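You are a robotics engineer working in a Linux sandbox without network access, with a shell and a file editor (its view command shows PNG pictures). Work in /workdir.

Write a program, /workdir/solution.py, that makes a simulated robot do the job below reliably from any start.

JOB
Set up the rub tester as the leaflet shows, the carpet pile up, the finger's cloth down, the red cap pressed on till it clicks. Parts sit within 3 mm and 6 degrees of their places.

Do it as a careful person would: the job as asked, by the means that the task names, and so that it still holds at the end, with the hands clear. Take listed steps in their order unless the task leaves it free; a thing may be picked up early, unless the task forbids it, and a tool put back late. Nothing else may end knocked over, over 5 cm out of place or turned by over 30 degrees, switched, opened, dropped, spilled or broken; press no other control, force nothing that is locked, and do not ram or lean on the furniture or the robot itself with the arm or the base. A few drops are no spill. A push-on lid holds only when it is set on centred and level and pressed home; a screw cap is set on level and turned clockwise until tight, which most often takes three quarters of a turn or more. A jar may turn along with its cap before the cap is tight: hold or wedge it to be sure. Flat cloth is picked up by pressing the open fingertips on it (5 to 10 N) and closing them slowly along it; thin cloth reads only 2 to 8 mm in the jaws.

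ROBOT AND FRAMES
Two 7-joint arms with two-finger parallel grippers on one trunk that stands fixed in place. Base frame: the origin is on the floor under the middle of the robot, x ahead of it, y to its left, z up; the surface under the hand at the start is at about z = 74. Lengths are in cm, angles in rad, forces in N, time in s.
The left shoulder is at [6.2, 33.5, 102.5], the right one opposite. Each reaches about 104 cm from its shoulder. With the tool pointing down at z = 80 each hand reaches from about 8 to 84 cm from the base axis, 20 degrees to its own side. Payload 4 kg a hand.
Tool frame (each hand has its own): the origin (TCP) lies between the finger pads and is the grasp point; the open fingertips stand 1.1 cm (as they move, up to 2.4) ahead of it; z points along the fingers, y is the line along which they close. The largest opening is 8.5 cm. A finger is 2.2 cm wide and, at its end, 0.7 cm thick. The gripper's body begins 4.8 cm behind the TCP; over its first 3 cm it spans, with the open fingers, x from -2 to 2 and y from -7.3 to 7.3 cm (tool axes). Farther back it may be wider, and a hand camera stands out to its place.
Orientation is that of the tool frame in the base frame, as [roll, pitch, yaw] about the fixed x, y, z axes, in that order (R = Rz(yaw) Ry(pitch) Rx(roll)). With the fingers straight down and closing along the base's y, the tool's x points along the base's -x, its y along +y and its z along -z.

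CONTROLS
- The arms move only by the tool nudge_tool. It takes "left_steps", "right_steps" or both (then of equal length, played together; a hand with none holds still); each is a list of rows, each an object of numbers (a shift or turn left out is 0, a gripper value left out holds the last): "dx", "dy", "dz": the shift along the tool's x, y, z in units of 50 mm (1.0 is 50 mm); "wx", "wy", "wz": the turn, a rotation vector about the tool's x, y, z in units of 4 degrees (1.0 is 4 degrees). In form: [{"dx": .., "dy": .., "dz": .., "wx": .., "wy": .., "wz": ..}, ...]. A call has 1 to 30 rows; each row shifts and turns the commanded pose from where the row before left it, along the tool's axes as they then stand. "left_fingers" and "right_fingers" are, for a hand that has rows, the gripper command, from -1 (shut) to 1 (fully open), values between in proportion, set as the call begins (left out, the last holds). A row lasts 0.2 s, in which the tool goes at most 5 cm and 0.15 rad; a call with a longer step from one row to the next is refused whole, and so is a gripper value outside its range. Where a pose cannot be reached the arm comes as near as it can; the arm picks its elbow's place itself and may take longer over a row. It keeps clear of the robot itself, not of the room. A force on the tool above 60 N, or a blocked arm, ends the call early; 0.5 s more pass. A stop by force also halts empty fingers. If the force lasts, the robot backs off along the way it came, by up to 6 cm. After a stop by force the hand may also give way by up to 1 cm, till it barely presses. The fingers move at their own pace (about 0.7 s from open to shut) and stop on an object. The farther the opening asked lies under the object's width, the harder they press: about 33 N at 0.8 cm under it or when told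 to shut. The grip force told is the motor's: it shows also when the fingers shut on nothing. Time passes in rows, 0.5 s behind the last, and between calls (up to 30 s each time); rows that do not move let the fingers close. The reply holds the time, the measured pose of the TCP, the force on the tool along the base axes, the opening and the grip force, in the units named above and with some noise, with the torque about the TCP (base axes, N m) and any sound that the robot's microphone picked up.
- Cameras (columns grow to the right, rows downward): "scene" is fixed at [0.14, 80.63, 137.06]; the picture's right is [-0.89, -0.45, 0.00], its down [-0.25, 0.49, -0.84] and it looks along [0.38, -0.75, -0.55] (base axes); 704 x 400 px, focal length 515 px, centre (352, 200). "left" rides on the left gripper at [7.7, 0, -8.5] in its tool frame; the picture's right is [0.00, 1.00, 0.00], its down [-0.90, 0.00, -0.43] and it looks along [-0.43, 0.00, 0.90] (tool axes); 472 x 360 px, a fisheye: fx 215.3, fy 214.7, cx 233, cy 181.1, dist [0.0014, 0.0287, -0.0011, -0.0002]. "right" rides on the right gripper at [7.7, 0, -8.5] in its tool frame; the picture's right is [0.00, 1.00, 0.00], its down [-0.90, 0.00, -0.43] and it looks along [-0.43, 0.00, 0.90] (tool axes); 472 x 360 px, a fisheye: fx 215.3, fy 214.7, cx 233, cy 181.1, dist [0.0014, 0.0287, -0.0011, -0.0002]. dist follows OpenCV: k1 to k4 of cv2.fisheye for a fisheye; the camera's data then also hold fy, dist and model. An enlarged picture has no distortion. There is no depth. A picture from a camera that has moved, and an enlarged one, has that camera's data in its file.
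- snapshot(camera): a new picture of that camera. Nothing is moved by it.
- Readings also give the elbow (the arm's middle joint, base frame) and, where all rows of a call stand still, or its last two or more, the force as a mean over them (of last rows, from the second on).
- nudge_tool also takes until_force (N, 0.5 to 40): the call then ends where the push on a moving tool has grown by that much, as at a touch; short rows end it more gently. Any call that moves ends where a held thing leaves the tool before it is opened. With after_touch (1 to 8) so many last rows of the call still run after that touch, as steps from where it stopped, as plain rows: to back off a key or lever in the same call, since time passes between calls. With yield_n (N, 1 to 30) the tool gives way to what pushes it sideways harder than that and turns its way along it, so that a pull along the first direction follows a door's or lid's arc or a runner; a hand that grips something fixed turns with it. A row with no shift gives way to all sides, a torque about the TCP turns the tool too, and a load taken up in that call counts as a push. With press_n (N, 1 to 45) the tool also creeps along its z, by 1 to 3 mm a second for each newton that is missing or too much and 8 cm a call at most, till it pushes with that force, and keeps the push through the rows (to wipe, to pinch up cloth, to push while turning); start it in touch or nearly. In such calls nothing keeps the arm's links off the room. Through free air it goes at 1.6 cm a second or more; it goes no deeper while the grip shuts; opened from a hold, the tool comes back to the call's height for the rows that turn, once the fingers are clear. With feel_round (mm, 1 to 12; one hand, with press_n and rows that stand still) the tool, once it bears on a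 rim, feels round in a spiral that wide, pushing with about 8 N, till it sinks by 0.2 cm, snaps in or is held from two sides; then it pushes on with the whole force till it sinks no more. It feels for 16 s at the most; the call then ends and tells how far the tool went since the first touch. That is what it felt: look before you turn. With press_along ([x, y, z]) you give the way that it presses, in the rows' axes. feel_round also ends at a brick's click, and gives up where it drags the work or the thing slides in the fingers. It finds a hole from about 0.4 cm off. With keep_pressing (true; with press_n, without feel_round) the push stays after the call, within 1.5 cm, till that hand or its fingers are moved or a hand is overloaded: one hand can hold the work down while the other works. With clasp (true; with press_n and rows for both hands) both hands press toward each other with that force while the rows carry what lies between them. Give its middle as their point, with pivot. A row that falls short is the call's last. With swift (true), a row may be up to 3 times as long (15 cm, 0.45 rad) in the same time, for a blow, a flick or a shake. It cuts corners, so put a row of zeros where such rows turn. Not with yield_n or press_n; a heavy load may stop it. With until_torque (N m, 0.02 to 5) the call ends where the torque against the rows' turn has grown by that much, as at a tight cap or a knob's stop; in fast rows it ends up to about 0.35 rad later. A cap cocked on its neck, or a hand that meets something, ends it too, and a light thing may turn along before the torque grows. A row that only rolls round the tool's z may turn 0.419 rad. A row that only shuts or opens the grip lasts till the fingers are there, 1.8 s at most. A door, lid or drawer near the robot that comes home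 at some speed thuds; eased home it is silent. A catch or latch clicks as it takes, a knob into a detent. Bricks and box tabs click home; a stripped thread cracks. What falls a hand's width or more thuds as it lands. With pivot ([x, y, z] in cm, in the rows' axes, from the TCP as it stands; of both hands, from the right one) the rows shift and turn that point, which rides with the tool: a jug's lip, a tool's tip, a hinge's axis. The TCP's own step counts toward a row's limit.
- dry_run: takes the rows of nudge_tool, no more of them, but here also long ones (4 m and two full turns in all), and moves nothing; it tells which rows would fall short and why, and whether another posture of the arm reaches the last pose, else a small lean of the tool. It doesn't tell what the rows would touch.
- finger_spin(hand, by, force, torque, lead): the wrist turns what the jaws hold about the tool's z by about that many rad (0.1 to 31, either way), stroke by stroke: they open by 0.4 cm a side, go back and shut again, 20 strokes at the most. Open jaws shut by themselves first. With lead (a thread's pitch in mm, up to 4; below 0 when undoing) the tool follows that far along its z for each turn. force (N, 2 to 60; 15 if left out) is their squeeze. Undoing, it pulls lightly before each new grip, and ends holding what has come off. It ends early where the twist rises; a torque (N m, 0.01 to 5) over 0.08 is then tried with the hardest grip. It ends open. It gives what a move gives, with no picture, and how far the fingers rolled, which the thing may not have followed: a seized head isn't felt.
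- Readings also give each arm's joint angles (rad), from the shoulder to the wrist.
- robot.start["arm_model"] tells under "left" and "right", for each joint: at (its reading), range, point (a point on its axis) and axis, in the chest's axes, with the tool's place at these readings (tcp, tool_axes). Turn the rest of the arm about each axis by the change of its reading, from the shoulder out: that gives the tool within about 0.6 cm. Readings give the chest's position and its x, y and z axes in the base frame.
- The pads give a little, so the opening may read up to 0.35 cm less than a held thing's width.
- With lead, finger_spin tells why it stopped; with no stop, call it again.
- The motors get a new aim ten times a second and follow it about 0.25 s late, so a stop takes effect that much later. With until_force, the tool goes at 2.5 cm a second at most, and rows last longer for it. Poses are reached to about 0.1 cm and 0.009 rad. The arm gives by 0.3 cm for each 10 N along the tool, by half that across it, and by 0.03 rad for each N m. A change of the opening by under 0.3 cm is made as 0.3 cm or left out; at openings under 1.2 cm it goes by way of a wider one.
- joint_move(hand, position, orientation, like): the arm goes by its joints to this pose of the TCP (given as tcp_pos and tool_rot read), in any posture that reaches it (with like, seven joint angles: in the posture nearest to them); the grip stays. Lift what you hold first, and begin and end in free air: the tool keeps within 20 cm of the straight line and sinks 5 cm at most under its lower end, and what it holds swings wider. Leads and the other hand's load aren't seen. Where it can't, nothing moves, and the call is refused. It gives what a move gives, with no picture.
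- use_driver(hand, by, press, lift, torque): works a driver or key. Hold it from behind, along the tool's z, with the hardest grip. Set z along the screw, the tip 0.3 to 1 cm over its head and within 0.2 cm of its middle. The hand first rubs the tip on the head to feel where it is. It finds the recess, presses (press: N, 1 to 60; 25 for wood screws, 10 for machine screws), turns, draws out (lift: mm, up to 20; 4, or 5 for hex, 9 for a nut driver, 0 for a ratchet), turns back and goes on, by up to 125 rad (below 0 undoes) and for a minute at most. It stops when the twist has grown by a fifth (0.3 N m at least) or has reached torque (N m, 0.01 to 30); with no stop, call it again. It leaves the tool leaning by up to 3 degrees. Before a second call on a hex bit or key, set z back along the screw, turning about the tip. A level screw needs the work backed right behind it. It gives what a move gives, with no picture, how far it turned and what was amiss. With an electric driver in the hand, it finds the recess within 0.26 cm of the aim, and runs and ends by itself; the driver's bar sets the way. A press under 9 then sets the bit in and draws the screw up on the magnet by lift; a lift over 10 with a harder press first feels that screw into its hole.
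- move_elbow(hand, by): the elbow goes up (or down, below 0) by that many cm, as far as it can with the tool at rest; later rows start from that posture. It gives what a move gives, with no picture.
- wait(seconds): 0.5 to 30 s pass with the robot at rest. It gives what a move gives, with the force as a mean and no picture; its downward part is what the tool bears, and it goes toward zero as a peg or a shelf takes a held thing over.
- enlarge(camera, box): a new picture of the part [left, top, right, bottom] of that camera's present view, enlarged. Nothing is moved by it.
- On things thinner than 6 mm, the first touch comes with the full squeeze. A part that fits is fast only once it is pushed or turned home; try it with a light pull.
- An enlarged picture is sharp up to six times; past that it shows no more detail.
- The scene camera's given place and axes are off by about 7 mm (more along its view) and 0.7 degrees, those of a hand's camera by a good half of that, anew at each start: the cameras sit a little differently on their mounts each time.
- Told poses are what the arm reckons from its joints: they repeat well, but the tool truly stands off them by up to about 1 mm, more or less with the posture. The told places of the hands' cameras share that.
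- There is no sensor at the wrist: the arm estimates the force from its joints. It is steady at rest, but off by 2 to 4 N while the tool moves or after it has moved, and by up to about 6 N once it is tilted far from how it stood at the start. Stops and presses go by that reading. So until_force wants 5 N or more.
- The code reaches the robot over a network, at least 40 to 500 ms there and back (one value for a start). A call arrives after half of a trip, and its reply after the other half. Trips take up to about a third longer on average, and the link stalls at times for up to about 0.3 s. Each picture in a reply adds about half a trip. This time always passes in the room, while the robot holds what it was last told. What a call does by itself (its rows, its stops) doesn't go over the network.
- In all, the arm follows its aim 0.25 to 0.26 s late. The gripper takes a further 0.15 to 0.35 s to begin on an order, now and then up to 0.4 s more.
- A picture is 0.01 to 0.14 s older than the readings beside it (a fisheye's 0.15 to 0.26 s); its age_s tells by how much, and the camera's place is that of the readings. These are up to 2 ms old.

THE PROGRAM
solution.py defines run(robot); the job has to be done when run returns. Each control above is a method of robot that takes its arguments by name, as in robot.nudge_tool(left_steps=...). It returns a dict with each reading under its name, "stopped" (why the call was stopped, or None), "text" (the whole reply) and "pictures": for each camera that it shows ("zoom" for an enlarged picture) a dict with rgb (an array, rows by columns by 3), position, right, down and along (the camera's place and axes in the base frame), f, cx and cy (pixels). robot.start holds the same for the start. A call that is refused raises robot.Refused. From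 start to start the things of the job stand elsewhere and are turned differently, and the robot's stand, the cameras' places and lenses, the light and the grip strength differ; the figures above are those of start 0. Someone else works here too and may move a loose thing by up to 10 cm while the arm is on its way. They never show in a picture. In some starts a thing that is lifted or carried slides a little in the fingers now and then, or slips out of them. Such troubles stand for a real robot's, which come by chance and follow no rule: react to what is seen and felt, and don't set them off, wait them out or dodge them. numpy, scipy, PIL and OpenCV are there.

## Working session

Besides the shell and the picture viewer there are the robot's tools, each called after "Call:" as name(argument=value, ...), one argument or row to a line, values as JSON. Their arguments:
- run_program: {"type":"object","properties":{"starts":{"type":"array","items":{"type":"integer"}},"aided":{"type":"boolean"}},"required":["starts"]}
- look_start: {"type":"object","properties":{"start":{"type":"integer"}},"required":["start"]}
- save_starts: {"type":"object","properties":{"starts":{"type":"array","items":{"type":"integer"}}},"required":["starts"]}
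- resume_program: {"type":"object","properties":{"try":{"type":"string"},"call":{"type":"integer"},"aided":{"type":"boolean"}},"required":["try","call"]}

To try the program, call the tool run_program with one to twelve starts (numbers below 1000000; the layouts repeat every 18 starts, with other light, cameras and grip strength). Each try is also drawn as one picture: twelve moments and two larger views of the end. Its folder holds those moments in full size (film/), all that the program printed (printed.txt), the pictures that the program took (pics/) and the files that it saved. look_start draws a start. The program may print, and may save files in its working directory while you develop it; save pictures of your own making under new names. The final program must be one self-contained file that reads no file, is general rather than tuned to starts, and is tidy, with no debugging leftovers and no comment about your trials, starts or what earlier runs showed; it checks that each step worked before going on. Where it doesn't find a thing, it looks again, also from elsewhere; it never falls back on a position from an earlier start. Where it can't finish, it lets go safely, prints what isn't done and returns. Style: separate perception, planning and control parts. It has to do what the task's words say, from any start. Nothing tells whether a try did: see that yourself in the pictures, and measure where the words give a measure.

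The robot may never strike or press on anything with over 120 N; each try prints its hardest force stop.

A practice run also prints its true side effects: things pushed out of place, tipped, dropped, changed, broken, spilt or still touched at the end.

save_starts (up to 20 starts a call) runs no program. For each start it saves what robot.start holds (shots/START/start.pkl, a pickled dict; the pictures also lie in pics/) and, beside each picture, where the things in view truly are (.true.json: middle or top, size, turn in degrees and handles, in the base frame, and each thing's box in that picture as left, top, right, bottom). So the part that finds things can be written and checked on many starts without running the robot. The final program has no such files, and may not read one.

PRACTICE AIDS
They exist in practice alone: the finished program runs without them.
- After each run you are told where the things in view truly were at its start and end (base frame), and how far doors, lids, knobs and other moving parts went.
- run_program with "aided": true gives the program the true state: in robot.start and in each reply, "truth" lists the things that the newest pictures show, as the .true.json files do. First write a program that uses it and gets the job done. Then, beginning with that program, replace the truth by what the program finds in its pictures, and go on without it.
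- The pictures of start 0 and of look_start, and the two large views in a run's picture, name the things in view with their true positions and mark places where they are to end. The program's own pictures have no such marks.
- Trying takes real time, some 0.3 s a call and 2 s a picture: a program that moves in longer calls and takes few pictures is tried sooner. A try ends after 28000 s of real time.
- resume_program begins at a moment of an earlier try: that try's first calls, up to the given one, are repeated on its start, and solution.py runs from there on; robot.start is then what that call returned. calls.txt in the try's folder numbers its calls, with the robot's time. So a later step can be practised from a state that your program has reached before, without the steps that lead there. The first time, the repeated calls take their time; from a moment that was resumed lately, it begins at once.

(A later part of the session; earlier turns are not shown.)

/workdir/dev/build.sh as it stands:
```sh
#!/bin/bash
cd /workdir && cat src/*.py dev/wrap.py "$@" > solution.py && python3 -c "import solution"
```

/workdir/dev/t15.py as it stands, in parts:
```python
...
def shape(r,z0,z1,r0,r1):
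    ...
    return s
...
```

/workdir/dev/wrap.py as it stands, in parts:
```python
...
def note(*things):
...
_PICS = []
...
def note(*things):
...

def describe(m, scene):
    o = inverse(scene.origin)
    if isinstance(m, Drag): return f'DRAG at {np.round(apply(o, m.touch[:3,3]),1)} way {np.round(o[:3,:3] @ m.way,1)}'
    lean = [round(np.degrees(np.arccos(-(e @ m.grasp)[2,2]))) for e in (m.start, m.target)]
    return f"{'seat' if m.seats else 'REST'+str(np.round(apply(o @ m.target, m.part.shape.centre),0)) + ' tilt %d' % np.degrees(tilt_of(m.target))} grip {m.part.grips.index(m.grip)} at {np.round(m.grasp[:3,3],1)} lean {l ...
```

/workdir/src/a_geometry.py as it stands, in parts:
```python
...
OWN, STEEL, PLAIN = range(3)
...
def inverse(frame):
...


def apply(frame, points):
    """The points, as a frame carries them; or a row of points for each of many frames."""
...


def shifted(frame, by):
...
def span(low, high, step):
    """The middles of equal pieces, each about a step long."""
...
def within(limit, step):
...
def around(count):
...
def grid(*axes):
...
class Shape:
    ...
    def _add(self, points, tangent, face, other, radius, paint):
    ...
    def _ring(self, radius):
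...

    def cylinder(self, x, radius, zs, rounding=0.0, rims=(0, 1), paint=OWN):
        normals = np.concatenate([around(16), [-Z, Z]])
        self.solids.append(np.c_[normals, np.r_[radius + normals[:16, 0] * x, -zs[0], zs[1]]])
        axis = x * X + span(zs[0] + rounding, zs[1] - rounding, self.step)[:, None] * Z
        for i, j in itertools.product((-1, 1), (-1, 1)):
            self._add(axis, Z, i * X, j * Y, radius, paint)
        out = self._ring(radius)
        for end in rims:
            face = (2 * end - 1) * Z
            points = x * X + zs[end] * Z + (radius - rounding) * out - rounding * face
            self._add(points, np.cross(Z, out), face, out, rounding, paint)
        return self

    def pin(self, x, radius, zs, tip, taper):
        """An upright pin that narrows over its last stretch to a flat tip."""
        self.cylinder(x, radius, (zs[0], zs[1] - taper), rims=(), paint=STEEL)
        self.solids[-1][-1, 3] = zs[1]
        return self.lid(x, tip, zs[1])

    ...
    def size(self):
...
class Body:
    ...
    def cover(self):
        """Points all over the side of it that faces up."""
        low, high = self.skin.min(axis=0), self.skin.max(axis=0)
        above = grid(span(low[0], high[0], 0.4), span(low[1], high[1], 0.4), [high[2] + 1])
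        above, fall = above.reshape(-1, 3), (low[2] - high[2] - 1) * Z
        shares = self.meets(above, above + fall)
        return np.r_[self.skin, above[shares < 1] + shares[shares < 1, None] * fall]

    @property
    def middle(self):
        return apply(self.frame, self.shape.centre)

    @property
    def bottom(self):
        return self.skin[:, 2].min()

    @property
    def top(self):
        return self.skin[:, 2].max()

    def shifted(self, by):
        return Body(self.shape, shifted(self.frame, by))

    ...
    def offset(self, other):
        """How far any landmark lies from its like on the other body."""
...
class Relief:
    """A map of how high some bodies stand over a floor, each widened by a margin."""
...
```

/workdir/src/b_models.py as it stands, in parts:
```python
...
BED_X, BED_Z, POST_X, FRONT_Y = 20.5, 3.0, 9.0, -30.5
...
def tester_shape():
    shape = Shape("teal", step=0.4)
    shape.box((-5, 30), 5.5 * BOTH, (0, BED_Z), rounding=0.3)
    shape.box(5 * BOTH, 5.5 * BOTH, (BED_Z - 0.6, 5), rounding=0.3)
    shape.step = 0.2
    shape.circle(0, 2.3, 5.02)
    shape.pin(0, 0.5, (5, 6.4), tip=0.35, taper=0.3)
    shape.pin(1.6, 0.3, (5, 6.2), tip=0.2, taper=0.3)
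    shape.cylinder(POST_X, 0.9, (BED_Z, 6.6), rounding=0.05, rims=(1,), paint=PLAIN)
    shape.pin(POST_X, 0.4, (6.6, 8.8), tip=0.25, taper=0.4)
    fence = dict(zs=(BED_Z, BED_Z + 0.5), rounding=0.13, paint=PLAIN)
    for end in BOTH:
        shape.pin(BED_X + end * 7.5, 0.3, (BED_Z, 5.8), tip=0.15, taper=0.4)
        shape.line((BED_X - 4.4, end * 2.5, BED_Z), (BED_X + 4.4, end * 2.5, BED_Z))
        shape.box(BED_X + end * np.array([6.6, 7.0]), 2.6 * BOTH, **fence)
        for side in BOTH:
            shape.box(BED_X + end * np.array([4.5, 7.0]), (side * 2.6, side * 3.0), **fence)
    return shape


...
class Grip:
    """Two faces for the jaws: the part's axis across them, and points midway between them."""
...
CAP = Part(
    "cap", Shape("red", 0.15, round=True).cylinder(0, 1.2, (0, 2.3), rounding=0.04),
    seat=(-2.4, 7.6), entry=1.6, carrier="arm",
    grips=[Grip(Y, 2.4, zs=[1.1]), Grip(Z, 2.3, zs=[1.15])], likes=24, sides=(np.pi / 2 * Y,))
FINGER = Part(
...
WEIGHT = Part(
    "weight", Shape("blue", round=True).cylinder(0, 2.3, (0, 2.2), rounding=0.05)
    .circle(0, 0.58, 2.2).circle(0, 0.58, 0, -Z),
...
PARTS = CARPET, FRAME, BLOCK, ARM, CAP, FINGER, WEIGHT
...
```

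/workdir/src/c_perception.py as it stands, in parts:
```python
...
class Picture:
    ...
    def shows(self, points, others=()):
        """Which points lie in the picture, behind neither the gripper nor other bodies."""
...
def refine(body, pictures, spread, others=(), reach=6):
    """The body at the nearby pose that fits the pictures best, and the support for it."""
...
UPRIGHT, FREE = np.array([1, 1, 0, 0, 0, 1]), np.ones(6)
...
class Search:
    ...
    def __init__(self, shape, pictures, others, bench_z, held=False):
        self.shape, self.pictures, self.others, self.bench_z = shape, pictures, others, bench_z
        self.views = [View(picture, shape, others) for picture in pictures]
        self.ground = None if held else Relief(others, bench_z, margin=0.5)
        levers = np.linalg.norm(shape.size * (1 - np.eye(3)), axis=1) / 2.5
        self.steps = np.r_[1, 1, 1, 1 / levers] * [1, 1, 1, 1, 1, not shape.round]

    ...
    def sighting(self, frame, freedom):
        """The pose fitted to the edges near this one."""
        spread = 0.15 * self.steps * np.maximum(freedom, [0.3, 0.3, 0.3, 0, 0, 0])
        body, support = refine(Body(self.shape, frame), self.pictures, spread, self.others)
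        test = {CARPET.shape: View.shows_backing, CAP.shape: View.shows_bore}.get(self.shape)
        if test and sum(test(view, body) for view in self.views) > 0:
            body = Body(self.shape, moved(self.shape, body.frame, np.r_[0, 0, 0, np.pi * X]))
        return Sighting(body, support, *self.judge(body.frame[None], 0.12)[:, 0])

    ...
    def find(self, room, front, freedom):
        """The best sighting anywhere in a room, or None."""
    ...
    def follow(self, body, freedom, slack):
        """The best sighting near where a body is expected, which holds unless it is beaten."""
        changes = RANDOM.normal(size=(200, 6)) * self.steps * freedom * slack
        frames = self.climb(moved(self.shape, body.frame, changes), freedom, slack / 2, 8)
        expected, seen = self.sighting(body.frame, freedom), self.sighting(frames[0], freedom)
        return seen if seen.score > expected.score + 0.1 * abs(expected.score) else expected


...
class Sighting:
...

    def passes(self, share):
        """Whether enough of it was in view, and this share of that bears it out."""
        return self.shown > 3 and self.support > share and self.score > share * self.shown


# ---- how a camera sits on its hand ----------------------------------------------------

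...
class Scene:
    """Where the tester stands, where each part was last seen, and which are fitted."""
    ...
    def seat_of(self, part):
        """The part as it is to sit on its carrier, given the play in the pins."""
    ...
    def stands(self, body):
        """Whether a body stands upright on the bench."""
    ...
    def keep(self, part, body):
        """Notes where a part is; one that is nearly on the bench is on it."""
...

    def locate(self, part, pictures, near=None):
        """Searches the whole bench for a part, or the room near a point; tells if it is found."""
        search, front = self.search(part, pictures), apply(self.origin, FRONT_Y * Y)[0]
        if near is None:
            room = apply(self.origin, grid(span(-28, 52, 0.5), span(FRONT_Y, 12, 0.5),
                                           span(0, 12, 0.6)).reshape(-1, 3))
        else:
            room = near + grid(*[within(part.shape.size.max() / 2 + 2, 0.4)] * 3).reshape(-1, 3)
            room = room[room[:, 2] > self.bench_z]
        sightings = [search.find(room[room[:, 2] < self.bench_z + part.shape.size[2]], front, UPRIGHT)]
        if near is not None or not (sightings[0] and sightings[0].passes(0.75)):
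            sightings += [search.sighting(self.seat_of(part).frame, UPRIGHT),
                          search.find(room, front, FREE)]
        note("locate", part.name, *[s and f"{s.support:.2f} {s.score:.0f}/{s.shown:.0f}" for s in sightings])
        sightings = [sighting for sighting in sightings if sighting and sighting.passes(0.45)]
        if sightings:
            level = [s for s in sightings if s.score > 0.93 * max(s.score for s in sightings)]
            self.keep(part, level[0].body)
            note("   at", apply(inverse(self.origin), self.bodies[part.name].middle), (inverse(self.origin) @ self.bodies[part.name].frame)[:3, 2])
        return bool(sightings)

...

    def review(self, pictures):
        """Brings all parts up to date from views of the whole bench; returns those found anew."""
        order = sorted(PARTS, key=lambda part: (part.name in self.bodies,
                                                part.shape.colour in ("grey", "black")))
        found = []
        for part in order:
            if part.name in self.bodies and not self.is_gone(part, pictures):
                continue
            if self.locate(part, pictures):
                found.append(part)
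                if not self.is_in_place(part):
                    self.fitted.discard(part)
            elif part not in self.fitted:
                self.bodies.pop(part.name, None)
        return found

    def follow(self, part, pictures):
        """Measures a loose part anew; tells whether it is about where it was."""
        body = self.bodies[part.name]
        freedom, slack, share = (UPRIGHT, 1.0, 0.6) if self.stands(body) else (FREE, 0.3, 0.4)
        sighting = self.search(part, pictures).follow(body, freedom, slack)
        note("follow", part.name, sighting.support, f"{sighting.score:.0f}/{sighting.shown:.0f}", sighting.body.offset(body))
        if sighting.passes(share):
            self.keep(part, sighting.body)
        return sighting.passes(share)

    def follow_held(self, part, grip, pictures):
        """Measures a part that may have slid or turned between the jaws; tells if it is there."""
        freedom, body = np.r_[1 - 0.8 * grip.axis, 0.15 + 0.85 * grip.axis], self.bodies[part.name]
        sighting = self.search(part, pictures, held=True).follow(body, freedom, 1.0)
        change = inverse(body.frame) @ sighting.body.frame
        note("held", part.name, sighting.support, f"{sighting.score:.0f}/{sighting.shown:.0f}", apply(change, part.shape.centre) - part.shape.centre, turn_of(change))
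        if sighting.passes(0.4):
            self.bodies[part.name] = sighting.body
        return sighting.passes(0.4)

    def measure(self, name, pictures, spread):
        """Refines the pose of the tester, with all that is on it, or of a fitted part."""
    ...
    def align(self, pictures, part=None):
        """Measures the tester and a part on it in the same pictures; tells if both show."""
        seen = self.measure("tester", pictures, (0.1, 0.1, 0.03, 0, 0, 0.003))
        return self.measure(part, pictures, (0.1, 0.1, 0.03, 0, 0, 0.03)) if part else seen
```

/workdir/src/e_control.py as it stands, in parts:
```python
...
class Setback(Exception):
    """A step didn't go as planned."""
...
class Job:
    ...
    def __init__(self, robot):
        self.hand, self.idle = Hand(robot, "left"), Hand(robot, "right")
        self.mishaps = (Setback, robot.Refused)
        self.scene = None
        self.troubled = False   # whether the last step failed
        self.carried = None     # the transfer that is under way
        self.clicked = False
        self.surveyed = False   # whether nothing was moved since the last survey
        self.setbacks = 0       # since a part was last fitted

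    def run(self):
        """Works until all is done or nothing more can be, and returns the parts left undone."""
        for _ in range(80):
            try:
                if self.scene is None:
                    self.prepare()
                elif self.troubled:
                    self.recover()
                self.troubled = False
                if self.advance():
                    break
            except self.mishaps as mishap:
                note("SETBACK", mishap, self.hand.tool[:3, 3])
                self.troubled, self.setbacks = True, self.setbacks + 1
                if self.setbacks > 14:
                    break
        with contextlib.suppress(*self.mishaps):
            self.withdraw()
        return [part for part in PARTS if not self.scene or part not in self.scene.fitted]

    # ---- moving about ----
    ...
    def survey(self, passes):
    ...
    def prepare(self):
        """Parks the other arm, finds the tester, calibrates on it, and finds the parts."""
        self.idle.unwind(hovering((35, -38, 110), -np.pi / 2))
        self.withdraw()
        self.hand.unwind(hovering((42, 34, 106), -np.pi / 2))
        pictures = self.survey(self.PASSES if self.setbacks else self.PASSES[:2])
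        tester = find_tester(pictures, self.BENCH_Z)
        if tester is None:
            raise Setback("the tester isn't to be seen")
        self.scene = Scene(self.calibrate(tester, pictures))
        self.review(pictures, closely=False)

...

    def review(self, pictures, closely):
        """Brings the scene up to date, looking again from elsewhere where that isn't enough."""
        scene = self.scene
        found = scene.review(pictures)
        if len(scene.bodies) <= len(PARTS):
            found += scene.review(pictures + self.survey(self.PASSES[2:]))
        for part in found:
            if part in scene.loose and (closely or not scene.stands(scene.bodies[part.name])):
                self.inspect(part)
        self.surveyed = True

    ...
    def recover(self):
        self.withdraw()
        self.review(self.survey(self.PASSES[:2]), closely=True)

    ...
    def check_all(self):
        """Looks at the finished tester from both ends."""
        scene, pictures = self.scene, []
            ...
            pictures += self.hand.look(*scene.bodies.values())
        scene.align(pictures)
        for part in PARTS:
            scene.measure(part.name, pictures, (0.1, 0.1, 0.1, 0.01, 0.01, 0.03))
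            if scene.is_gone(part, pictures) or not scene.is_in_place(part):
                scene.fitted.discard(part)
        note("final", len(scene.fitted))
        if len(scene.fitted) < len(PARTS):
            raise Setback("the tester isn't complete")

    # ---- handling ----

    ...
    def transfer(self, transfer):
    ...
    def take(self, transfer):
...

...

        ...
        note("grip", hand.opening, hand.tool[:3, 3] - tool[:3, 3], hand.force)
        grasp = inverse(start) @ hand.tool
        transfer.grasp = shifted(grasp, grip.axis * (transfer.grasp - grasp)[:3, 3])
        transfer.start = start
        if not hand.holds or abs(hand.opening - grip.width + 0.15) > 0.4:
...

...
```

View /workdir/pics/a.png

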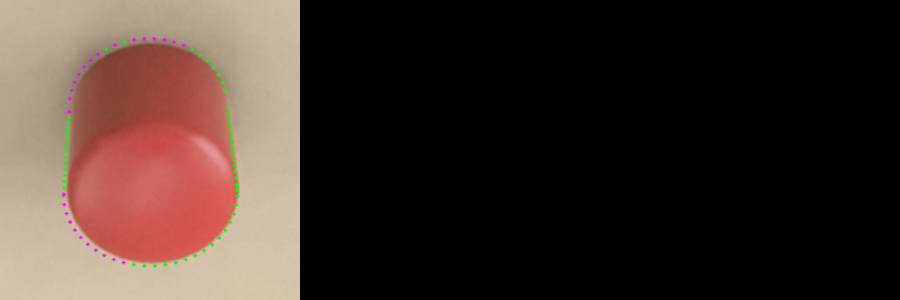

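```bash
cd /workdir && python3 - <<'E'
p='src/a_geometry.py'; s=open(p).read()
a=s.index('    def cylinder('); b=s.index('    def pin(')
s=s[:a]+'''    def cylinder(self, x, radius, zs, roundings=(0, 0), rims=(0, 1), paint=OWN):
        normals = np.concatenate([around(16), [-Z, Z]])
        self.solids.append(np.c_[normals, np.r_[radius + normals[:16, 0] * x, -zs[0], zs[1]]])
        axis = x * X + span(zs[0] + roundings[0], zs[1] - roundings[1], self.step)[:, None] * Z
        for i, j in itertools.product((-1, 1), (-1, 1)):
            self._add(axis, Z, i * X, j * Y, radius, paint)
        out = self._ring(radius)
        for end in rims:
            face, rounding = (2 * end - 1) * Z, roundings[end]
            points = x * X + zs[end] * Z + (radius - rounding) * out - rounding * face
            self._add(points, np.cross(Z, out), face, out, rounding, paint)
        return self

'''+s[b:]
open(p,'w').write(s)
p='src/b_models.py'; s=open(p).read()
s=s.replace("(BED_Z, 6.6), rounding=0.05, rims=(1,)","(BED_Z, 6.6), (0, 0.05), rims=(1,)")
s=s.replace("cylinder(0, 1.2, (0, 2.3), rounding=0.04)","cylinder(0, 1.2, (0, 2.4), (0.04, 0.5))")
s=s.replace("cylinder(0, 2.3, (0, 2.2), rounding=0.05)","cylinder(0, 2.3, (0, 2.2), (0.05, 0.05))")
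s=s.replace("Grip(Z, 2.3, zs=[1.15])","Grip(Z, 2.45, zs=[1.2])")
open(p,'w').write(s)

p='src/c_perception.py'; s=open(p).read()
s=s.replace('''        self.ground = None if held else Relief(others, bench_z, margin=0.5)
''','''        self.ground = None if held else Relief(others, bench_z, margin=0.5)
        self.play = np.repeat([0.045, 0.005 * held], 3)
''')
s=s.replace('''        spread = 0.15 * self.steps * np.maximum(freedom, [0.3, 0.3, 0.3, 0, 0, 0])
''','''        spread = np.clip(0.15 * self.steps * freedom, self.play, np.repeat([0.15, 0.05], 3))
''')
s=s.replace('''        return seen if seen.score > expected.score + 0.1 * abs(expected.score) else expected
''','''        note("   follow", f"{expected.support:.2f} {expected.score:.0f}/{expected.shown:.0f} or {seen.support:.2f} {seen.score:.0f}/{seen.shown:.0f}", seen.body.offset(expected.body))
        return seen if seen.quality > expected.quality + 0.05 else expected
''')
a=s.index('    def passes(self, share):'); b=s.index('# ---- how a camera sits')
s=s[:a]+'''    @property
    def quality(self):
        """Up to 1 where edges and colour agree with it; 0 where too little was in view."""
        return (self.support + min(1, self.score / self.shown)) / 2 if self.shown > 3 else 0.0


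'''+s[b:]
a=s.index('    def locate(self, part'); b=s.index('    def review(self, pictures):')
s=s[:a]+'''    def locate(self, part, pictures, near=None, thorough=True):
        """Searches the whole bench for a part, or the room near a point; tells if it is found."""
        search, front = self.search(part, pictures), apply(self.origin, FRONT_Y * Y)[0]
        if near is None:
            room = apply(self.origin, grid(span(-28, 49, 0.5), span(FRONT_Y, 12, 0.5),
                                           span(0, 12, 0.6)).reshape(-1, 3))
        else:
            room = near + grid(*[within(part.shape.size.max() / 2 + 2, 0.4)] * 3).reshape(-1, 3)
        heights = (room[:, 2] - self.bench_z) / part.shape.size[2]
        sightings = [search.find(room[(heights > 0) & (heights < 1)], front, UPRIGHT)]
        if thorough or not sightings[0] or sightings[0].quality < 0.6:
            sightings += [search.sighting(self.seat_of(part).frame, UPRIGHT),
                          search.find(room[heights > 0], front, FREE)]
        note("locate", part.name, *[s and f"{s.support:.2f} {s.score:.0f}/{s.shown:.0f}" for s in sightings])
        sightings = [s for s in sightings if s and s.quality > (0.4 if near is None else 0.5)]
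        if sightings:
            merits = np.array([s.score * s.support for s in sightings])
            self.keep(part, sightings[np.argmax(merits >= merits.max() - 0.07 * abs(merits.max()))].body)
            note("   at", apply(inverse(self.origin), self.bodies[part.name].middle), (inverse(self.origin) @ self.bodies[part.name].frame)[:3, 2])
        return bool(sightings)

    def is_gone(self, part, pictures):
        """Whether the pictures show the part's last place, but neither its colour nor its edges."""
        body, others = self.bodies[part.name], self.others(part.name)
        points = body.cover[len(body.skin):] + 0.1 * Z
        coloured = np.concatenate([p.coloured(part.shape.colour, points[p.shows(points, others)])
                                   for p in pictures])
        _GONE.append(f"{part.name[:3]} {coloured.sum()}/{len(coloured)}/{len(points)} {refine(body, pictures, np.repeat([0.1, 0.0], 3), others)[1]:.2f}")
        return (len(coloured) > 0.25 * len(points) and coloured.mean() < 0.4
                and refine(body, pictures, np.repeat([0.1, 0.0], 3), others)[1] < 0.5)

'''+s[b:]
s=s.replace('''    def review(self, pictures):''','''    def review(self, pictures, thorough):''').replace("            if self.locate(part, pictures):","            if self.locate(part, pictures, thorough=thorough):")
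s=s.replace('''        freedom, slack, share = (UPRIGHT, 1.0, 0.6) if self.stands(body) else (FREE, 0.3, 0.4)
''','''        freedom, slack, least = (UPRIGHT, 1.0, 0.65) if self.stands(body) else (FREE, 0.3, 0.5)
''').replace("sighting.passes(share)","sighting.quality > least").replace("sighting.passes(0.4)","sighting.quality > 0.55")
s=s.replace("np.r_[1 - 0.8 * grip.axis, 0.15 + 0.85 * grip.axis]","np.r_[1 - grip.axis, grip.axis]")
open(p,'w').write(s)

p='src/e_control.py'; s=open(p).read()
s=s.replace("closely=False","thorough=False").replace("closely=True","thorough=True").replace("def review(self, pictures, closely):","def review(self, pictures, thorough):").replace("(closely or not","(thorough or not")
s=s.replace("found = scene.review(pictures)","found = scene.review(pictures, thorough)").replace("scene.review(pictures + self.survey(self.PASSES[2:]))","scene.review(pictures + self.survey(self.PASSES[2:]), thorough)")
s=s.replace('''        grasp = inverse(start) @ hand.tool
        transfer.grasp = shifted(grasp, grip.axis * (transfer.grasp - grasp)[:3, 3])
''','''        error = (inverse(start) @ hand.tool - transfer.grasp)[:3, 3]
        transfer.grasp = shifted(transfer.grasp, error * (1 - grip.axis))
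''')
open(p,'w').write(s)
p='dev/wrap.py'; s=open(p).read()
s=s.replace("np.arccos(-(e @ m.grasp)[2,2])","np.arccos(min(1, -(e @ m.grasp)[2,2]))")
s+='''
_search = Scene.search
def _srch(s, part, pictures, held=False):
    _PICS[:] = pictures; return _search(s, part, pictures, held)
Scene.search = _srch
'''
open(p,'w').write(s)
E
dev/build.sh
```

```text
(no output)
```

Call:
run_program(
  starts=[1],
)

```text
start 1: the program ran to its end; ended at 481 s after 385 calls; force stops 0; side effects: none; picture: runs/015_start1/film.png
truly, at the start (base frame, cm): purple carpet specimen middle [44.2, -1.6, 74.5], turned 149.0 degrees; hold-down frame middle [43.1, 13.4, 74.4], turned -24.0 degrees; crank block middle [47.8, 43.7, 76.1], turned -102.0 degrees; rubbing arm middle [36.4, 39.8, 74.5], turned 97.0 degrees; rubbing finger middle [49.5, 26.8, 77.8], turned -114.0 degrees; blue ring weight middle [58.9, 41.3, 75.1], turned 72.0 degrees; red retaining cap middle [36.3, 24.8, 75.2], turned -177.0 degrees; green tube plug middle [33.6, -20.3, 74.7], turned 179.0 degrees; green tube plug middle [41.6, -20.3, 74.7], turned 179.0 degrees; yellow tube plug middle [49.6, -20.3, 74.7], turned 179.0 degrees
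truly, at the end (base frame, cm): purple carpet specimen middle [58.5, 11.5, 77.5], turned -90.0 degrees; hold-down frame middle [58.5, 11.5, 78.4], turned 90.0 degrees; crank block middle [58.6, 32.5, 81.1], turned -91.0 degrees; rubbing arm middle [58.5, 24.1, 81.1], turned -91.0 degrees; rubbing finger middle [58.4, 14.2, 81.8], turned -65.0 degrees; blue ring weight middle [58.4, 14.1, 84.3], turned 61.0 degrees; red retaining cap middle [58.6, 34.3, 82.9], turned -159.0 degrees; leaflet middle [81.5, 17.4, 87.3], turned -90.0 degrees; blue tube plug middle [37.6, -38.3, 74.7], turned 179.0 degrees; blue tube plug middle [45.6, -38.3, 74.7], turned 179.0 degrees; green tube plug middle [33.6, -20.3, 74.7], turned 179.0 degrees; green tube plug middle [41.6, -20.3, 74.7], turned 179.0 degrees; yellow tube plug middle [49.6, -20.3, 74.7], turned 179.0 degrees
```

```bash
cd /workdir && grep -v "measure tester" runs/015_start1/notes.txt | cut -c1-200
```

```text
#32 tester 0.68 0.90 [58.49 32.02 73.91]
#47    follow 0.97 122/188 or 0.97 122/188 0.00
#47 calibrated 0.06 0.93 [58.48 32.03 73.97] -89.98 [8.00 -0.22 -8.35]
#47 locate carpet 1.00 151/198
#47    at [33.59 -14.33 0.40] [0.00 0.00 1.00]
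#47 locate arm 0.99 271/290
#47    at [-7.75 -22.10 0.50] [0.00 0.00 1.00]
#47 locate cap 1.00 41/52
#47    at [7.25 -22.22 1.12] [0.00 0.00 1.00]
#47 locate weight 0.99 55/83
#47    at [-9.25 0.42 1.10] [0.00 0.00 1.00]
#47 locate frame 0.98 358/449
#47    at [18.60 -15.40 0.45] [0.00 0.00 1.00]
#47 locate block 0.96 73/141
#47    at [-11.69 -10.69 0.80] [0.00 0.00 1.00]
#47 locate finger 0.94 53/129
#47    at [5.25 -9.03 2.56] [0.00 0.00 1.00]
#48 plan carpet seat grip 0 at [-0.   0.   2.3] lean [0, 0] open 7.2
#51 neighbours {fra 170/188/380 0.96, blo 33/47/106 0.89, arm 0/0/405 0.00, cap 0/0/32 0.00, fin 5/12/12 1.00, wei 0/0/97 0.00}
#52    follow 0.97 47/38 or 0.97 47/38 0.00
#52 follow carpet 0.97 47/38 0.06
#56    follow 0.97 44/38 or 0.97 44/38 0.00
#56 follow carpet 0.97 44/38 0.04
#68 grip 5.00 [0.008 0.016 0.005] [0.30 -1.30 0.60]
#75    follow 0.95 51/55 or 0.95 51/55 0.01
#75 held carpet 0.95 51/55 [-0.013 -0.007 0.003] [0.000 -0.004 -0.003]
#80    follow 0.97 50/57 or 0.97 50/57 0.09
#80 held carpet 0.97 50/57 [-0.01 0.01 0.08] [0.000 0.006 -0.002]
#82 down [-0.02 -0.01 0.09] [0.80 -1.00 1.50]   
#91   measure carpet 0.93 [20.56 -0.01 3.02] [0.000 0.000 -0.010]
#91 fitted carpet
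#92 plan frame seat grip 0 at [-0.   0.   2.1] lean [0, 0] open 8.0
#96 neighbours {blo 81/106/106 0.98, arm 0/2/405 1.00, cap 12/18/32 1.00, fin 5/12/12 0.98, wei 0/0/97 0.00}
#97    follow 0.98 77/79 or 0.98 77/79 0.00
#97 follow frame 0.98 77/79 0.07
#101    follow 1.00 73/79 or 1.00 73/79 0.00
#101 follow frame 1.00 73/79 0.06
#112 grip 5.80 [-0.037 0.027 0.002] [0.30 -0.90 2.40]
#118    follow 1.00 82/94 or 1.00 82/94 0.00
#118 held frame 1.00 82/94 [0.027 -0.001 0.045] [0.003 -0.001 -0.005]
#123    follow 1.00 85/98 or 1.00 85/98 0.00
#123 held frame 1.00 85/98 [0.001 0.002 0.001] [0.002 0.000 0.000]
#131 down [0.043 -0.005 0.029] [0.40 -1.10 -1.20]   
#139   measure frame 0.98 [20.52 0.03 4.02] [0.000 0.000 0.001]
#139 fitted frame {car 216/216/416 0.00}
#140 plan block seat grip 0 at [-0.   0.   2.6] lean [0, 0] open 5.0
#144 neighbours {arm 201/228/405 1.00, cap 3/7/32 1.00, fin 2/8/12 1.00, wei 92/97/97 0.95}
#145    follow 0.94 39/34 or 0.95 39/34 0.00
#145 follow block 0.94 39/34 0.08
#149    follow 0.94 40/34 or 0.94 40/34 0.01
#149 follow block 0.94 40/34 0.08
#160 grip 2.80 [0.029 0.007 0.018] [0.20 -0.30 1.40]
#165    follow 0.88 21/32 or 0.95 20/32 0.13
#165 held block 0.88 21/32 [-0.01 -0.00 0.08] [0.001 0.018 0.002]
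#168    follow 0.97 21/31 or 0.89 21/32 0.31
#168 held block 0.97 21/31 [-0.024 0.003 0.056] [-0.000 0.020 0.001]
#178 down [0.06 -0.00 0.15] [-0.10 -1.00 0.60]   
#185   measure block 0.90 [-0.36 0.05 5.00] [0.000 0.000 0.000]
#185 fitted block {fra 330/346/364 0.99, car 192/192/416 0.00}
#186 plan arm seat grip 0 at [-0.   0.   2.5] lean [0, 0] open 5.2
#189 neighbours {cap 15/16/32 1.00, fin 4/4/12 0.80, wei 8/97/97 1.00}
#190    follow 1.00 76/74 or 1.00 76/74 0.00
#190 follow arm 1.00 76/74 0.05
#195    follow 1.00 89/76 or 1.00 89/76 0.00
#195 follow arm 1.00 89/76 0.03
#208 grip 3.00 [0.007 -0.003 -0.024] [0.00 -1.50 0.60]
#214    follow 1.00 74/68 or 1.00 74/68 0.04
#214 held arm 1.00 74/68 [-0.018 0.004 -0.003] [0.000 -0.001 -0.006]
#214   measure block 0.00 [-0.36 0.05 5.00] [0.000 0.000 0.000]
#219    follow 1.00 78/70 or 1.00 78/70 0.02
#219 held arm 1.00 78/70 [0.015 0.001 0.013] [0.000 0.003 -0.000]
#219   measure block 0.00 [-0.36 0.05 5.00] [0.000 0.000 0.000]
#225 down [0.039 -0.016 0.039] [0.80 -1.20 0.90]   
#233   measure arm 1.00 [7.99 0.06 6.63] [0.000 0.000 -0.004]
#233 fitted arm {fra 265/290/364 1.00, blo 0/4/105 1.00, car 32/32/416 0.00}
#234 plan cap seat grip 0 at [-0.  0.  3.] lean [0, 0] open 4.6
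#238 neighbours {fin 8/12/12 0.88, wei 0/0/97 0.00}
#239    follow 1.00 15/11 or 1.00 15/11 0.00
#239 follow cap 1.00 15/11 0.05
#242    follow 1.00 15/11 or 1.00 15/11 0.00
#242 follow cap 1.00 15/11 0.01
#248 grip 2.36 [-0.006 -0.016 0.005] [-0.70 -0.50 -0.40]
#253    follow 1.00 7/7 or 0.84 9/11 1.84
#253 held cap 1.00 7/7 [0.026 0.011 0.014] [0.000 -0.003 0.000]
#253   measure arm 0.98 [7.97 0.08 6.64] [0.000 0.000 0.000]
#257    follow 1.00 8/8 or 0.82 8/10 1.61
#257 held cap 1.00 8/8 [0.005 -0.000 -0.011] [0.000 -0.005 0.000]
#257   measure arm 0.97 [7.97 0.07 6.64] [0.000 0.000 -0.001]
#266 down [0.06 -0.10 0.12] [-0.30 -1.20 1.70]   
#267 TEXT heard: snap
#268 pressed [0.06 -0.09 -0.38] [-4.20 -2.20 23.90]    snap 
#275   measure cap 1.00 [-2.31 0.13 7.60] [0.000 0.000 -0.002]
#275 fitted cap {fra 173/207/364 0.99, arm 295/305/364 1.00, blo 0/0/105 0.00, car 2/4/416 0.00}
#276 plan finger seat grip 0 at [-0.   0.   6.4] lean [0, 0] open 3.8
#280 neighbours {wei 40/41/97 1.00}
#281    follow 0.90 14/24 or 0.90 14/24 0.00
#281 follow finger 0.90 14/24 0.03
#285    follow 0.90 15/23 or 0.90 15/23 0.00
#285 follow finger 0.90 15/23 0.02
#296 grip 1.60 [-0.052 -0.041 -0.007] [0.00 0.10 0.70]
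#303    follow 0.99 10/17 or 0.52 6/22 3.17
#303 held finger 0.99 10/17 [0.07 -0.01 0.08] [-0.007 -0.017 -0.000]
#303   measure arm 1.00 [7.98 0.02 6.67] [0.000 0.000 -0.008]
#308    follow 0.99 9/17 or 0.46 7/22 3.15
#308 held finger 0.99 9/17 [-0.009 -0.004 0.011] [-0.001 -0.001 0.000]
#308   measure arm 1.00 [7.96 0.02 6.71] [0.000 0.000 -0.008]
#318 down [-0.02 0.04 0.10] [0.30 0.00 1.30]   
#325   measure finger 1.00 [17.90 -0.08 3.99] [0.000 0.000 0.000]
#325 fitted finger {fra 285/308/364 1.00, arm 329/353/436 1.00, blo 0/0/105 0.00, cap 0/0/32 0.00, car 85/89/416 0.00}
#326 plan weight seat grip 0 at [-0.   0.   2.6] lean [0, 0] open 6.8
#329 neighbours
#330    follow 1.00 27/22 or 1.00 27/22 0.00
#330 follow weight 1.00 27/22 0.03
#333    follow 0.98 27/22 or 0.98 27/22 0.00
#333 follow weight 0.98 27/22 0.02
#344 grip 4.52 [-0.034 -0.024 -0.036] [1.30 -0.20 1.30]
#350    follow 0.96 18/16 or 0.96 19/16 0.00
#350 held weight 0.96 18/16 [0.017 0.003 0.002] [-0.001 0.012 0.000]
#350   measure finger 0.94 [17.88 -0.12 3.99] [0.000 0.000 0.000]
#355    follow 0.94 17/15 or 0.95 17/15 0.02
#355 held weight 0.94 17/15 [-0.001 0.003 0.001] [-0.001 0.001 0.000]
#355   measure finger 0.00 [17.88 -0.12 3.99] [0.000 0.000 0.000]
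#365 down [0.05 -0.09 0.03] [1.90 -0.60 -2.40]    
#372   measure weight 1.00 [17.92 -0.08 9.19] [0.000 0.000 0.003]
#372 fitted weight {fra 194/218/364 0.98, arm 275/286/436 1.00, fin 2/4/12 0.00, blo 0/0/105 0.00, cap 0/0/32 0.00, car 15/15/416 0.00}
#381   measure carpet 0.00 [20.56 -0.01 3.02] [0.000 0.000 -0.010]
#381   measure frame 0.98 [20.59 0.06 3.96] [0.009 -0.005 0.002] {car 131/131/416 0.00}
#381   measure block 0.00 [-0.36 0.05 5.00] [0.000 0.000 0.000] {fra 396/425/364 0.98}
#381   measure arm 0.90 [7.98 0.03 6.57] [0.004 -0.004 -0.018] {blo 0/0/105 0.00}
#381   measure cap 1.00 [-2.27 0.10 7.68] [-0.003 -0.000 -0.003] {arm 510/552/380 0.90}
#381   measure finger 1.00 [17.84 -0.10 3.99] [-0.001 -0.002 0.000] {cap 45/64/32 1.00}
#381   measure weight 1.00 [17.90 -0.10 9.19] [-0.001 0.004 -0.003] {fin 3/10/12 1.00}
#381 final 7 {wei 204/212/97 1.00}
#385 cpu 43.91
```

View /workdir/runs/015_start1/film.png

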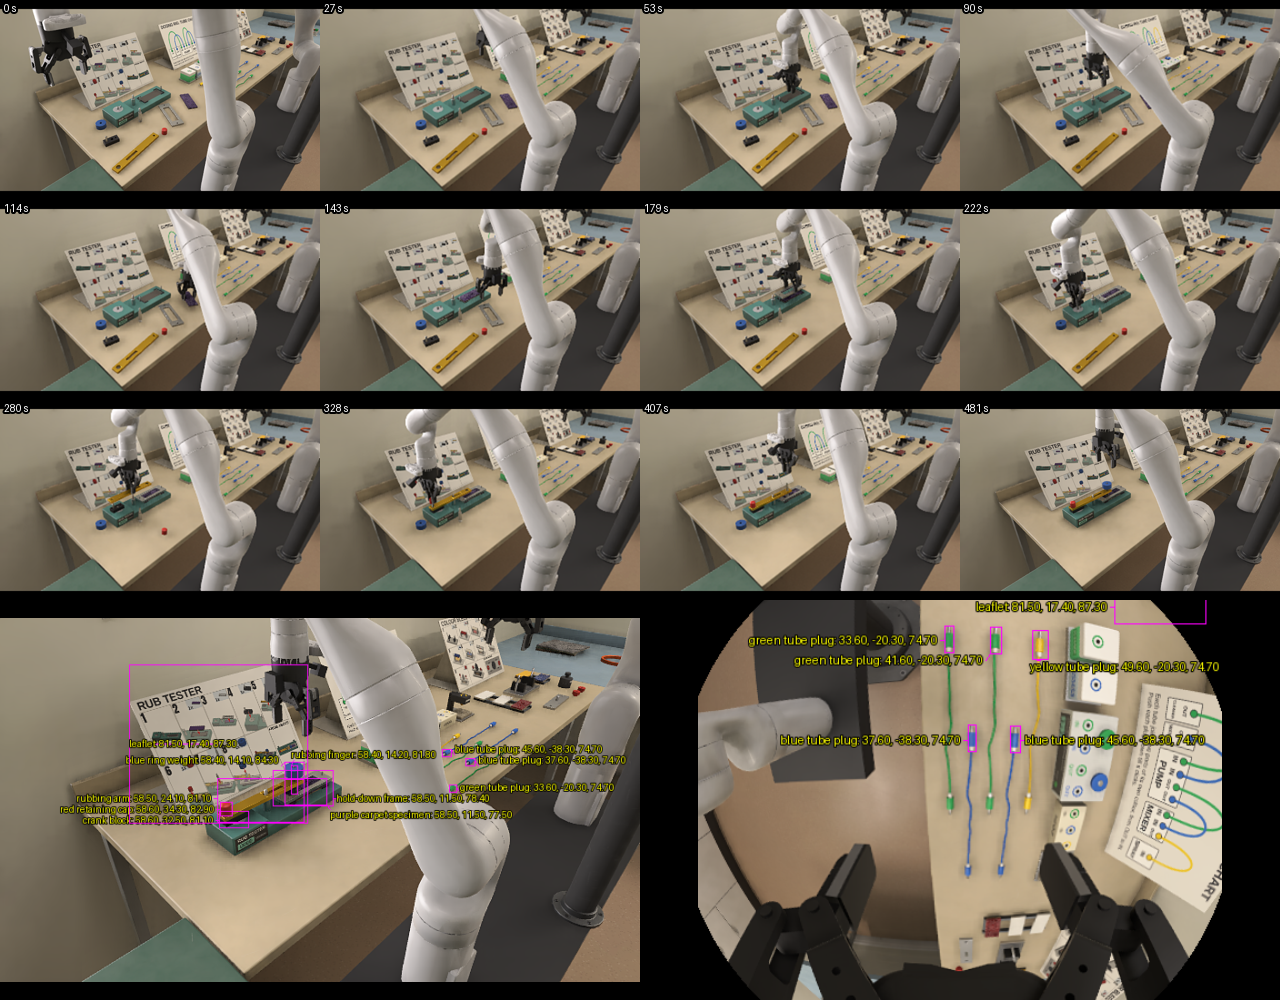

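```bash
cd /workdir && python3 - <<'E'
p='src/e_control.py'; s=open(p).read()
a=s.index('        scene.align(pictures)\n        for part in PARTS:'); b=s.index('    # ---- handling ----')
s=s[:a]+'''        scene.align(pictures)
        self.doubted = [part for part in PARTS if scene.is_gone(part, pictures)]
        note("final", len(self.doubted))
        if self.doubted:
            raise Setback("the tester doesn't look complete")

'''+s[b:]
s=s.replace('''        self.clicked = False
''','''        self.clicked = False    # whether the cap has
        self.doubted = []       # the parts that the last look at the finished tester missed
''',1)
s=s.replace('''        return [part for part in PARTS if not self.scene or part not in self.scene.fitted]
''','''        fitted = self.scene.fitted if self.scene else ()
        return [part for part in PARTS if part not in fitted or part in self.doubted]
''')
open(p,'w').write(s)
p='src/c_perception.py'; s=open(p).read()
s=s.replace("self.measure(part, pictures, (0.1, 0.1, 0.03, 0, 0, 0.03))","self.measure(part, pictures, (0.1, 0.1, 0.005, 0, 0, 0.03))")
open(p,'w').write(s)
E
cat > dev/sum.py <<'E'
import sys,re,glob
for pat in sys.argv[1:]:
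  for f in sorted(glob.glob(f'/workdir/runs/{pat}*/notes.txt')):
    print('==',f.split('/')[-2]); first=None; downs=[]
    for l in open(f):
        l=l.rstrip(); w=l.split()
        if len(w)<2 or not l.startswith('#'): print(l[:160]); continue
        k=w[1]; l0=re.sub(r' \{.*','',l)
        if k=='calibrated': first=w[0]
        nums=[list(map(float,x.split())) for x in re.findall(r'\[([-0-9. ]*)\]',l0)]
        if k in('tester','calibrated','neighbours','grip','fitted','measure'): 
            if k=='calibrated' and float(w[3])<0.85: print(l0)
            continue
        if w[0]==first and k in ('locate','at'):
            if k=='locate' and len(w)>5: print(l0)
            continue
        if k=='follow':
            if w[2][0].isdigit(): continue
            if float(w[3])>0.85 and float(w[5])<0.3: continue
        if k=='held' and float(w[3])>0.85 and max(map(abs,nums[0]))<0.2 and max(map(abs,nums[1]))<0.04: continue
        if k=='down' and abs(nums[0][2])<0.28: downs.append(nums[0][2]); continue
        if k=='plan' and 'seat' in l and 'lean [0, 0]' in l: continue
        if k=='TEXT' and ('heard: snap' in l or 'left the tool' in l): continue
        if k=='pressed' and 'snap' in l: downs.append('snap'); continue
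        if k=='cpu': print('downs',*downs,l0); continue
        print(l0.replace('; the commanded pose is now the measured one','').replace('(left hand)','')[:170])
E
dev/build.sh
```

```text
(no output)
```

Call:
run_program(
  starts=[2,3,4],
)

```text
start 2: the program ran to its end; ended at 543 s after 412 calls; force stops 0; side effects: none; picture: runs/016_start2/film.png
truly, at the start (base frame, cm): purple carpet specimen middle [56.7, -9.4, 74.5], turned -65.0 degrees; hold-down frame middle [43.4, -1.9, 74.4], turned 93.0 degrees; crank block middle [47.6, 40.3, 76.1], turned 69.0 degrees; rubbing arm middle [41.0, 32.4, 74.5], turned -96.0 degrees; rubbing finger middle [46.9, 19.2, 77.8], turned -72.0 degrees; blue ring weight middle [56.2, 38.3, 75.1], turned -59.0 degrees; red retaining cap middle [39.2, 15.3, 75.2], turned -124.0 degrees; green tube plug middle [38.6, -25.3, 74.7], turned 179.0 degrees; green tube plug middle [46.6, -25.3, 74.7], turned 179.0 degrees; yellow tube plug middle [54.6, -25.3, 74.7], turned 179.0 degrees
truly, at the end (base frame, cm): purple carpet specimen middle [63.5, 6.5, 77.5], turned -90.0 degrees; hold-down frame middle [63.5, 6.5, 78.4], turned 90.0 degrees; crank block middle [63.6, 27.5, 81.1], turned -91.0 degrees; rubbing arm middle [63.4, 19.1, 81.1], turned -91.0 degrees; rubbing finger middle [63.4, 9.2, 81.8], turned -73.0 degrees; blue ring weight middle [63.4, 9.3, 84.3], turned -91.0 degrees; red retaining cap middle [63.6, 29.3, 82.9], turned -103.0 degrees; leaflet middle [81.4, 5.9, 87.3], turned -97.0 degrees; blue tube plug middle [42.6, -43.3, 74.7], turned 179.0 degrees; green tube plug middle [38.6, -25.3, 74.7], turned 179.0 degrees; blue tube plug middle [50.6, -43.3, 74.7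], turned 179.0 degrees; green tube plug middle [46.6, -25.3, 74.7], turned 179.0 degrees; yellow tube plug middle [54.6, -25.3, 74.7], turned 179.0 degrees

start 3: the program ran to its end; ended at 3206 s after 1643 calls; force stops 0; side effects: none; picture: runs/016_start3/film.png
truly, at the start (base frame, cm): purple carpet specimen middle [54.1, -3.0, 74.5], turned -16.0 degrees; hold-down frame middle [39.5, 14.2, 74.4], turned -7.0 degrees; crank block middle [40.7, 43.5, 76.1], turned -26.0 degrees; rubbing arm middle [32.3, 32.9, 74.5], turned -89.0 degrees; rubbing finger middle [41.7, 21.3, 77.8], turned -89.0 degrees; blue ring weight middle [57.7, 52.1, 75.1], turned 71.0 degrees; red retaining cap middle [45.7, 22.3, 75.2], turned -153.0 degrees; green tube plug middle [33.6, -15.3, 74.7], turned 179.0 degrees; green tube plug middle [41.6, -15.3, 74.7], turned 179.0 degrees; yellow tube plug middle [49.6, -15.3, 74.7], turned 179.0 degrees; blue tube plug middle [37.6, -33.3, 74.7], turned 179.0 degrees; blue tube plug middle [45.6, -33.3, 74.7], turned 179.0 degrees
truly, at the end (base frame, cm): purple carpet specimen middle [58.8, 16.4, 77.8], turned -90.0 degrees; hold-down frame middle [39.5, 14.2, 74.4], turned -7.0 degrees; crank block middle [40.7, 43.5, 76.1], turned -26.0 degrees; rubbing arm middle [32.3, 32.9, 74.5], turned -89.0 degrees; rubbing finger middle [41.7, 21.3, 77.8], turned -89.0 degrees; blue ring weight middle [57.7, 52.1, 75.1], turned 71.0 degrees; red retaining cap middle [45.7, 22.3, 75.2], turned -153.0 degrees; leaflet middle [79.5, 21.8, 87.3], turned -84.0 degrees; blue tube plug middle [37.6, -33.3, 74.7], turned 179.0 degrees; blue tube plug middle [45.6, -33.3, 74.7], turned 179.0 degrees; green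 tube plug middle [33.6, -15.3, 74.7], turned 179.0 degrees; green tube plug middle [41.6, -15.3, 74.7], turned 179.0 degrees; yellow tube plug middle [49.6, -15.3, 74.7], turned 179.0 degrees
Not done: not in place are the carpet, frame, block, arm, cap, finger, weight

start 4: the program ran to its end; ended at 588 s after 388 calls; force stops 0; side effects: none; picture: runs/016_start4/film.png
truly, at the start (base frame, cm): purple carpet specimen middle [38.2, 11.8, 74.5], turned 116.0 degrees; hold-down frame middle [40.8, -8.5, 74.4], turned -154.0 degrees; crank block middle [53.4, 38.2, 76.1], turned -78.0 degrees; rubbing arm middle [32.1, 45.1, 74.5], turned 79.0 degrees; rubbing finger middle [38.4, 26.5, 77.8], turned -103.0 degrees; blue ring weight middle [28.9, 14.9, 75.1], turned -89.0 degrees; red retaining cap middle [29.1, 5.6, 75.2], turned 109.0 degrees; green tube plug middle [36.6, -25.3, 74.7], turned 179.0 degrees; yellow tube plug middle [44.6, -25.3, 74.7], turned 179.0 degrees; green tube plug middle [28.6, -25.3, 74.7], turned 179.0 degrees; leaflet middle [75.8, 3.3, 87.3], turned -87.0 degrees
truly, at the end (base frame, cm): purple carpet specimen middle [53.6, 6.5, 77.5], turned 90.0 degrees; hold-down frame middle [53.5, 6.5, 78.4], turned -90.0 degrees; crank block middle [53.5, 27.5, 81.1], turned -90.0 degrees; rubbing arm middle [53.5, 19.0, 81.1], turned -91.0 degrees; rubbing finger middle [53.3, 9.2, 81.8], turned -111.0 degrees; blue ring weight middle [53.4, 9.2, 84.3], turned -80.0 degrees; red retaining cap middle [53.6, 29.3, 82.9], turned 153.0 degrees; leaflet middle [75.8, 3.3, 87.3], turned -87.0 degrees; blue tube plug middle [32.6, -43.3, 74.7], turned 179.0 degrees; blue tube plug middle [40.6, -43.3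, 74.7], turned 179.0 degrees; green tube plug middle [36.6, -25.3, 74.7], turned 179.0 degrees; green tube plug middle [28.6, -25.3, 74.7], turned 179.0 degrees; yellow tube plug middle [44.6, -25.3, 74.7], turned 179.0 degrees
```

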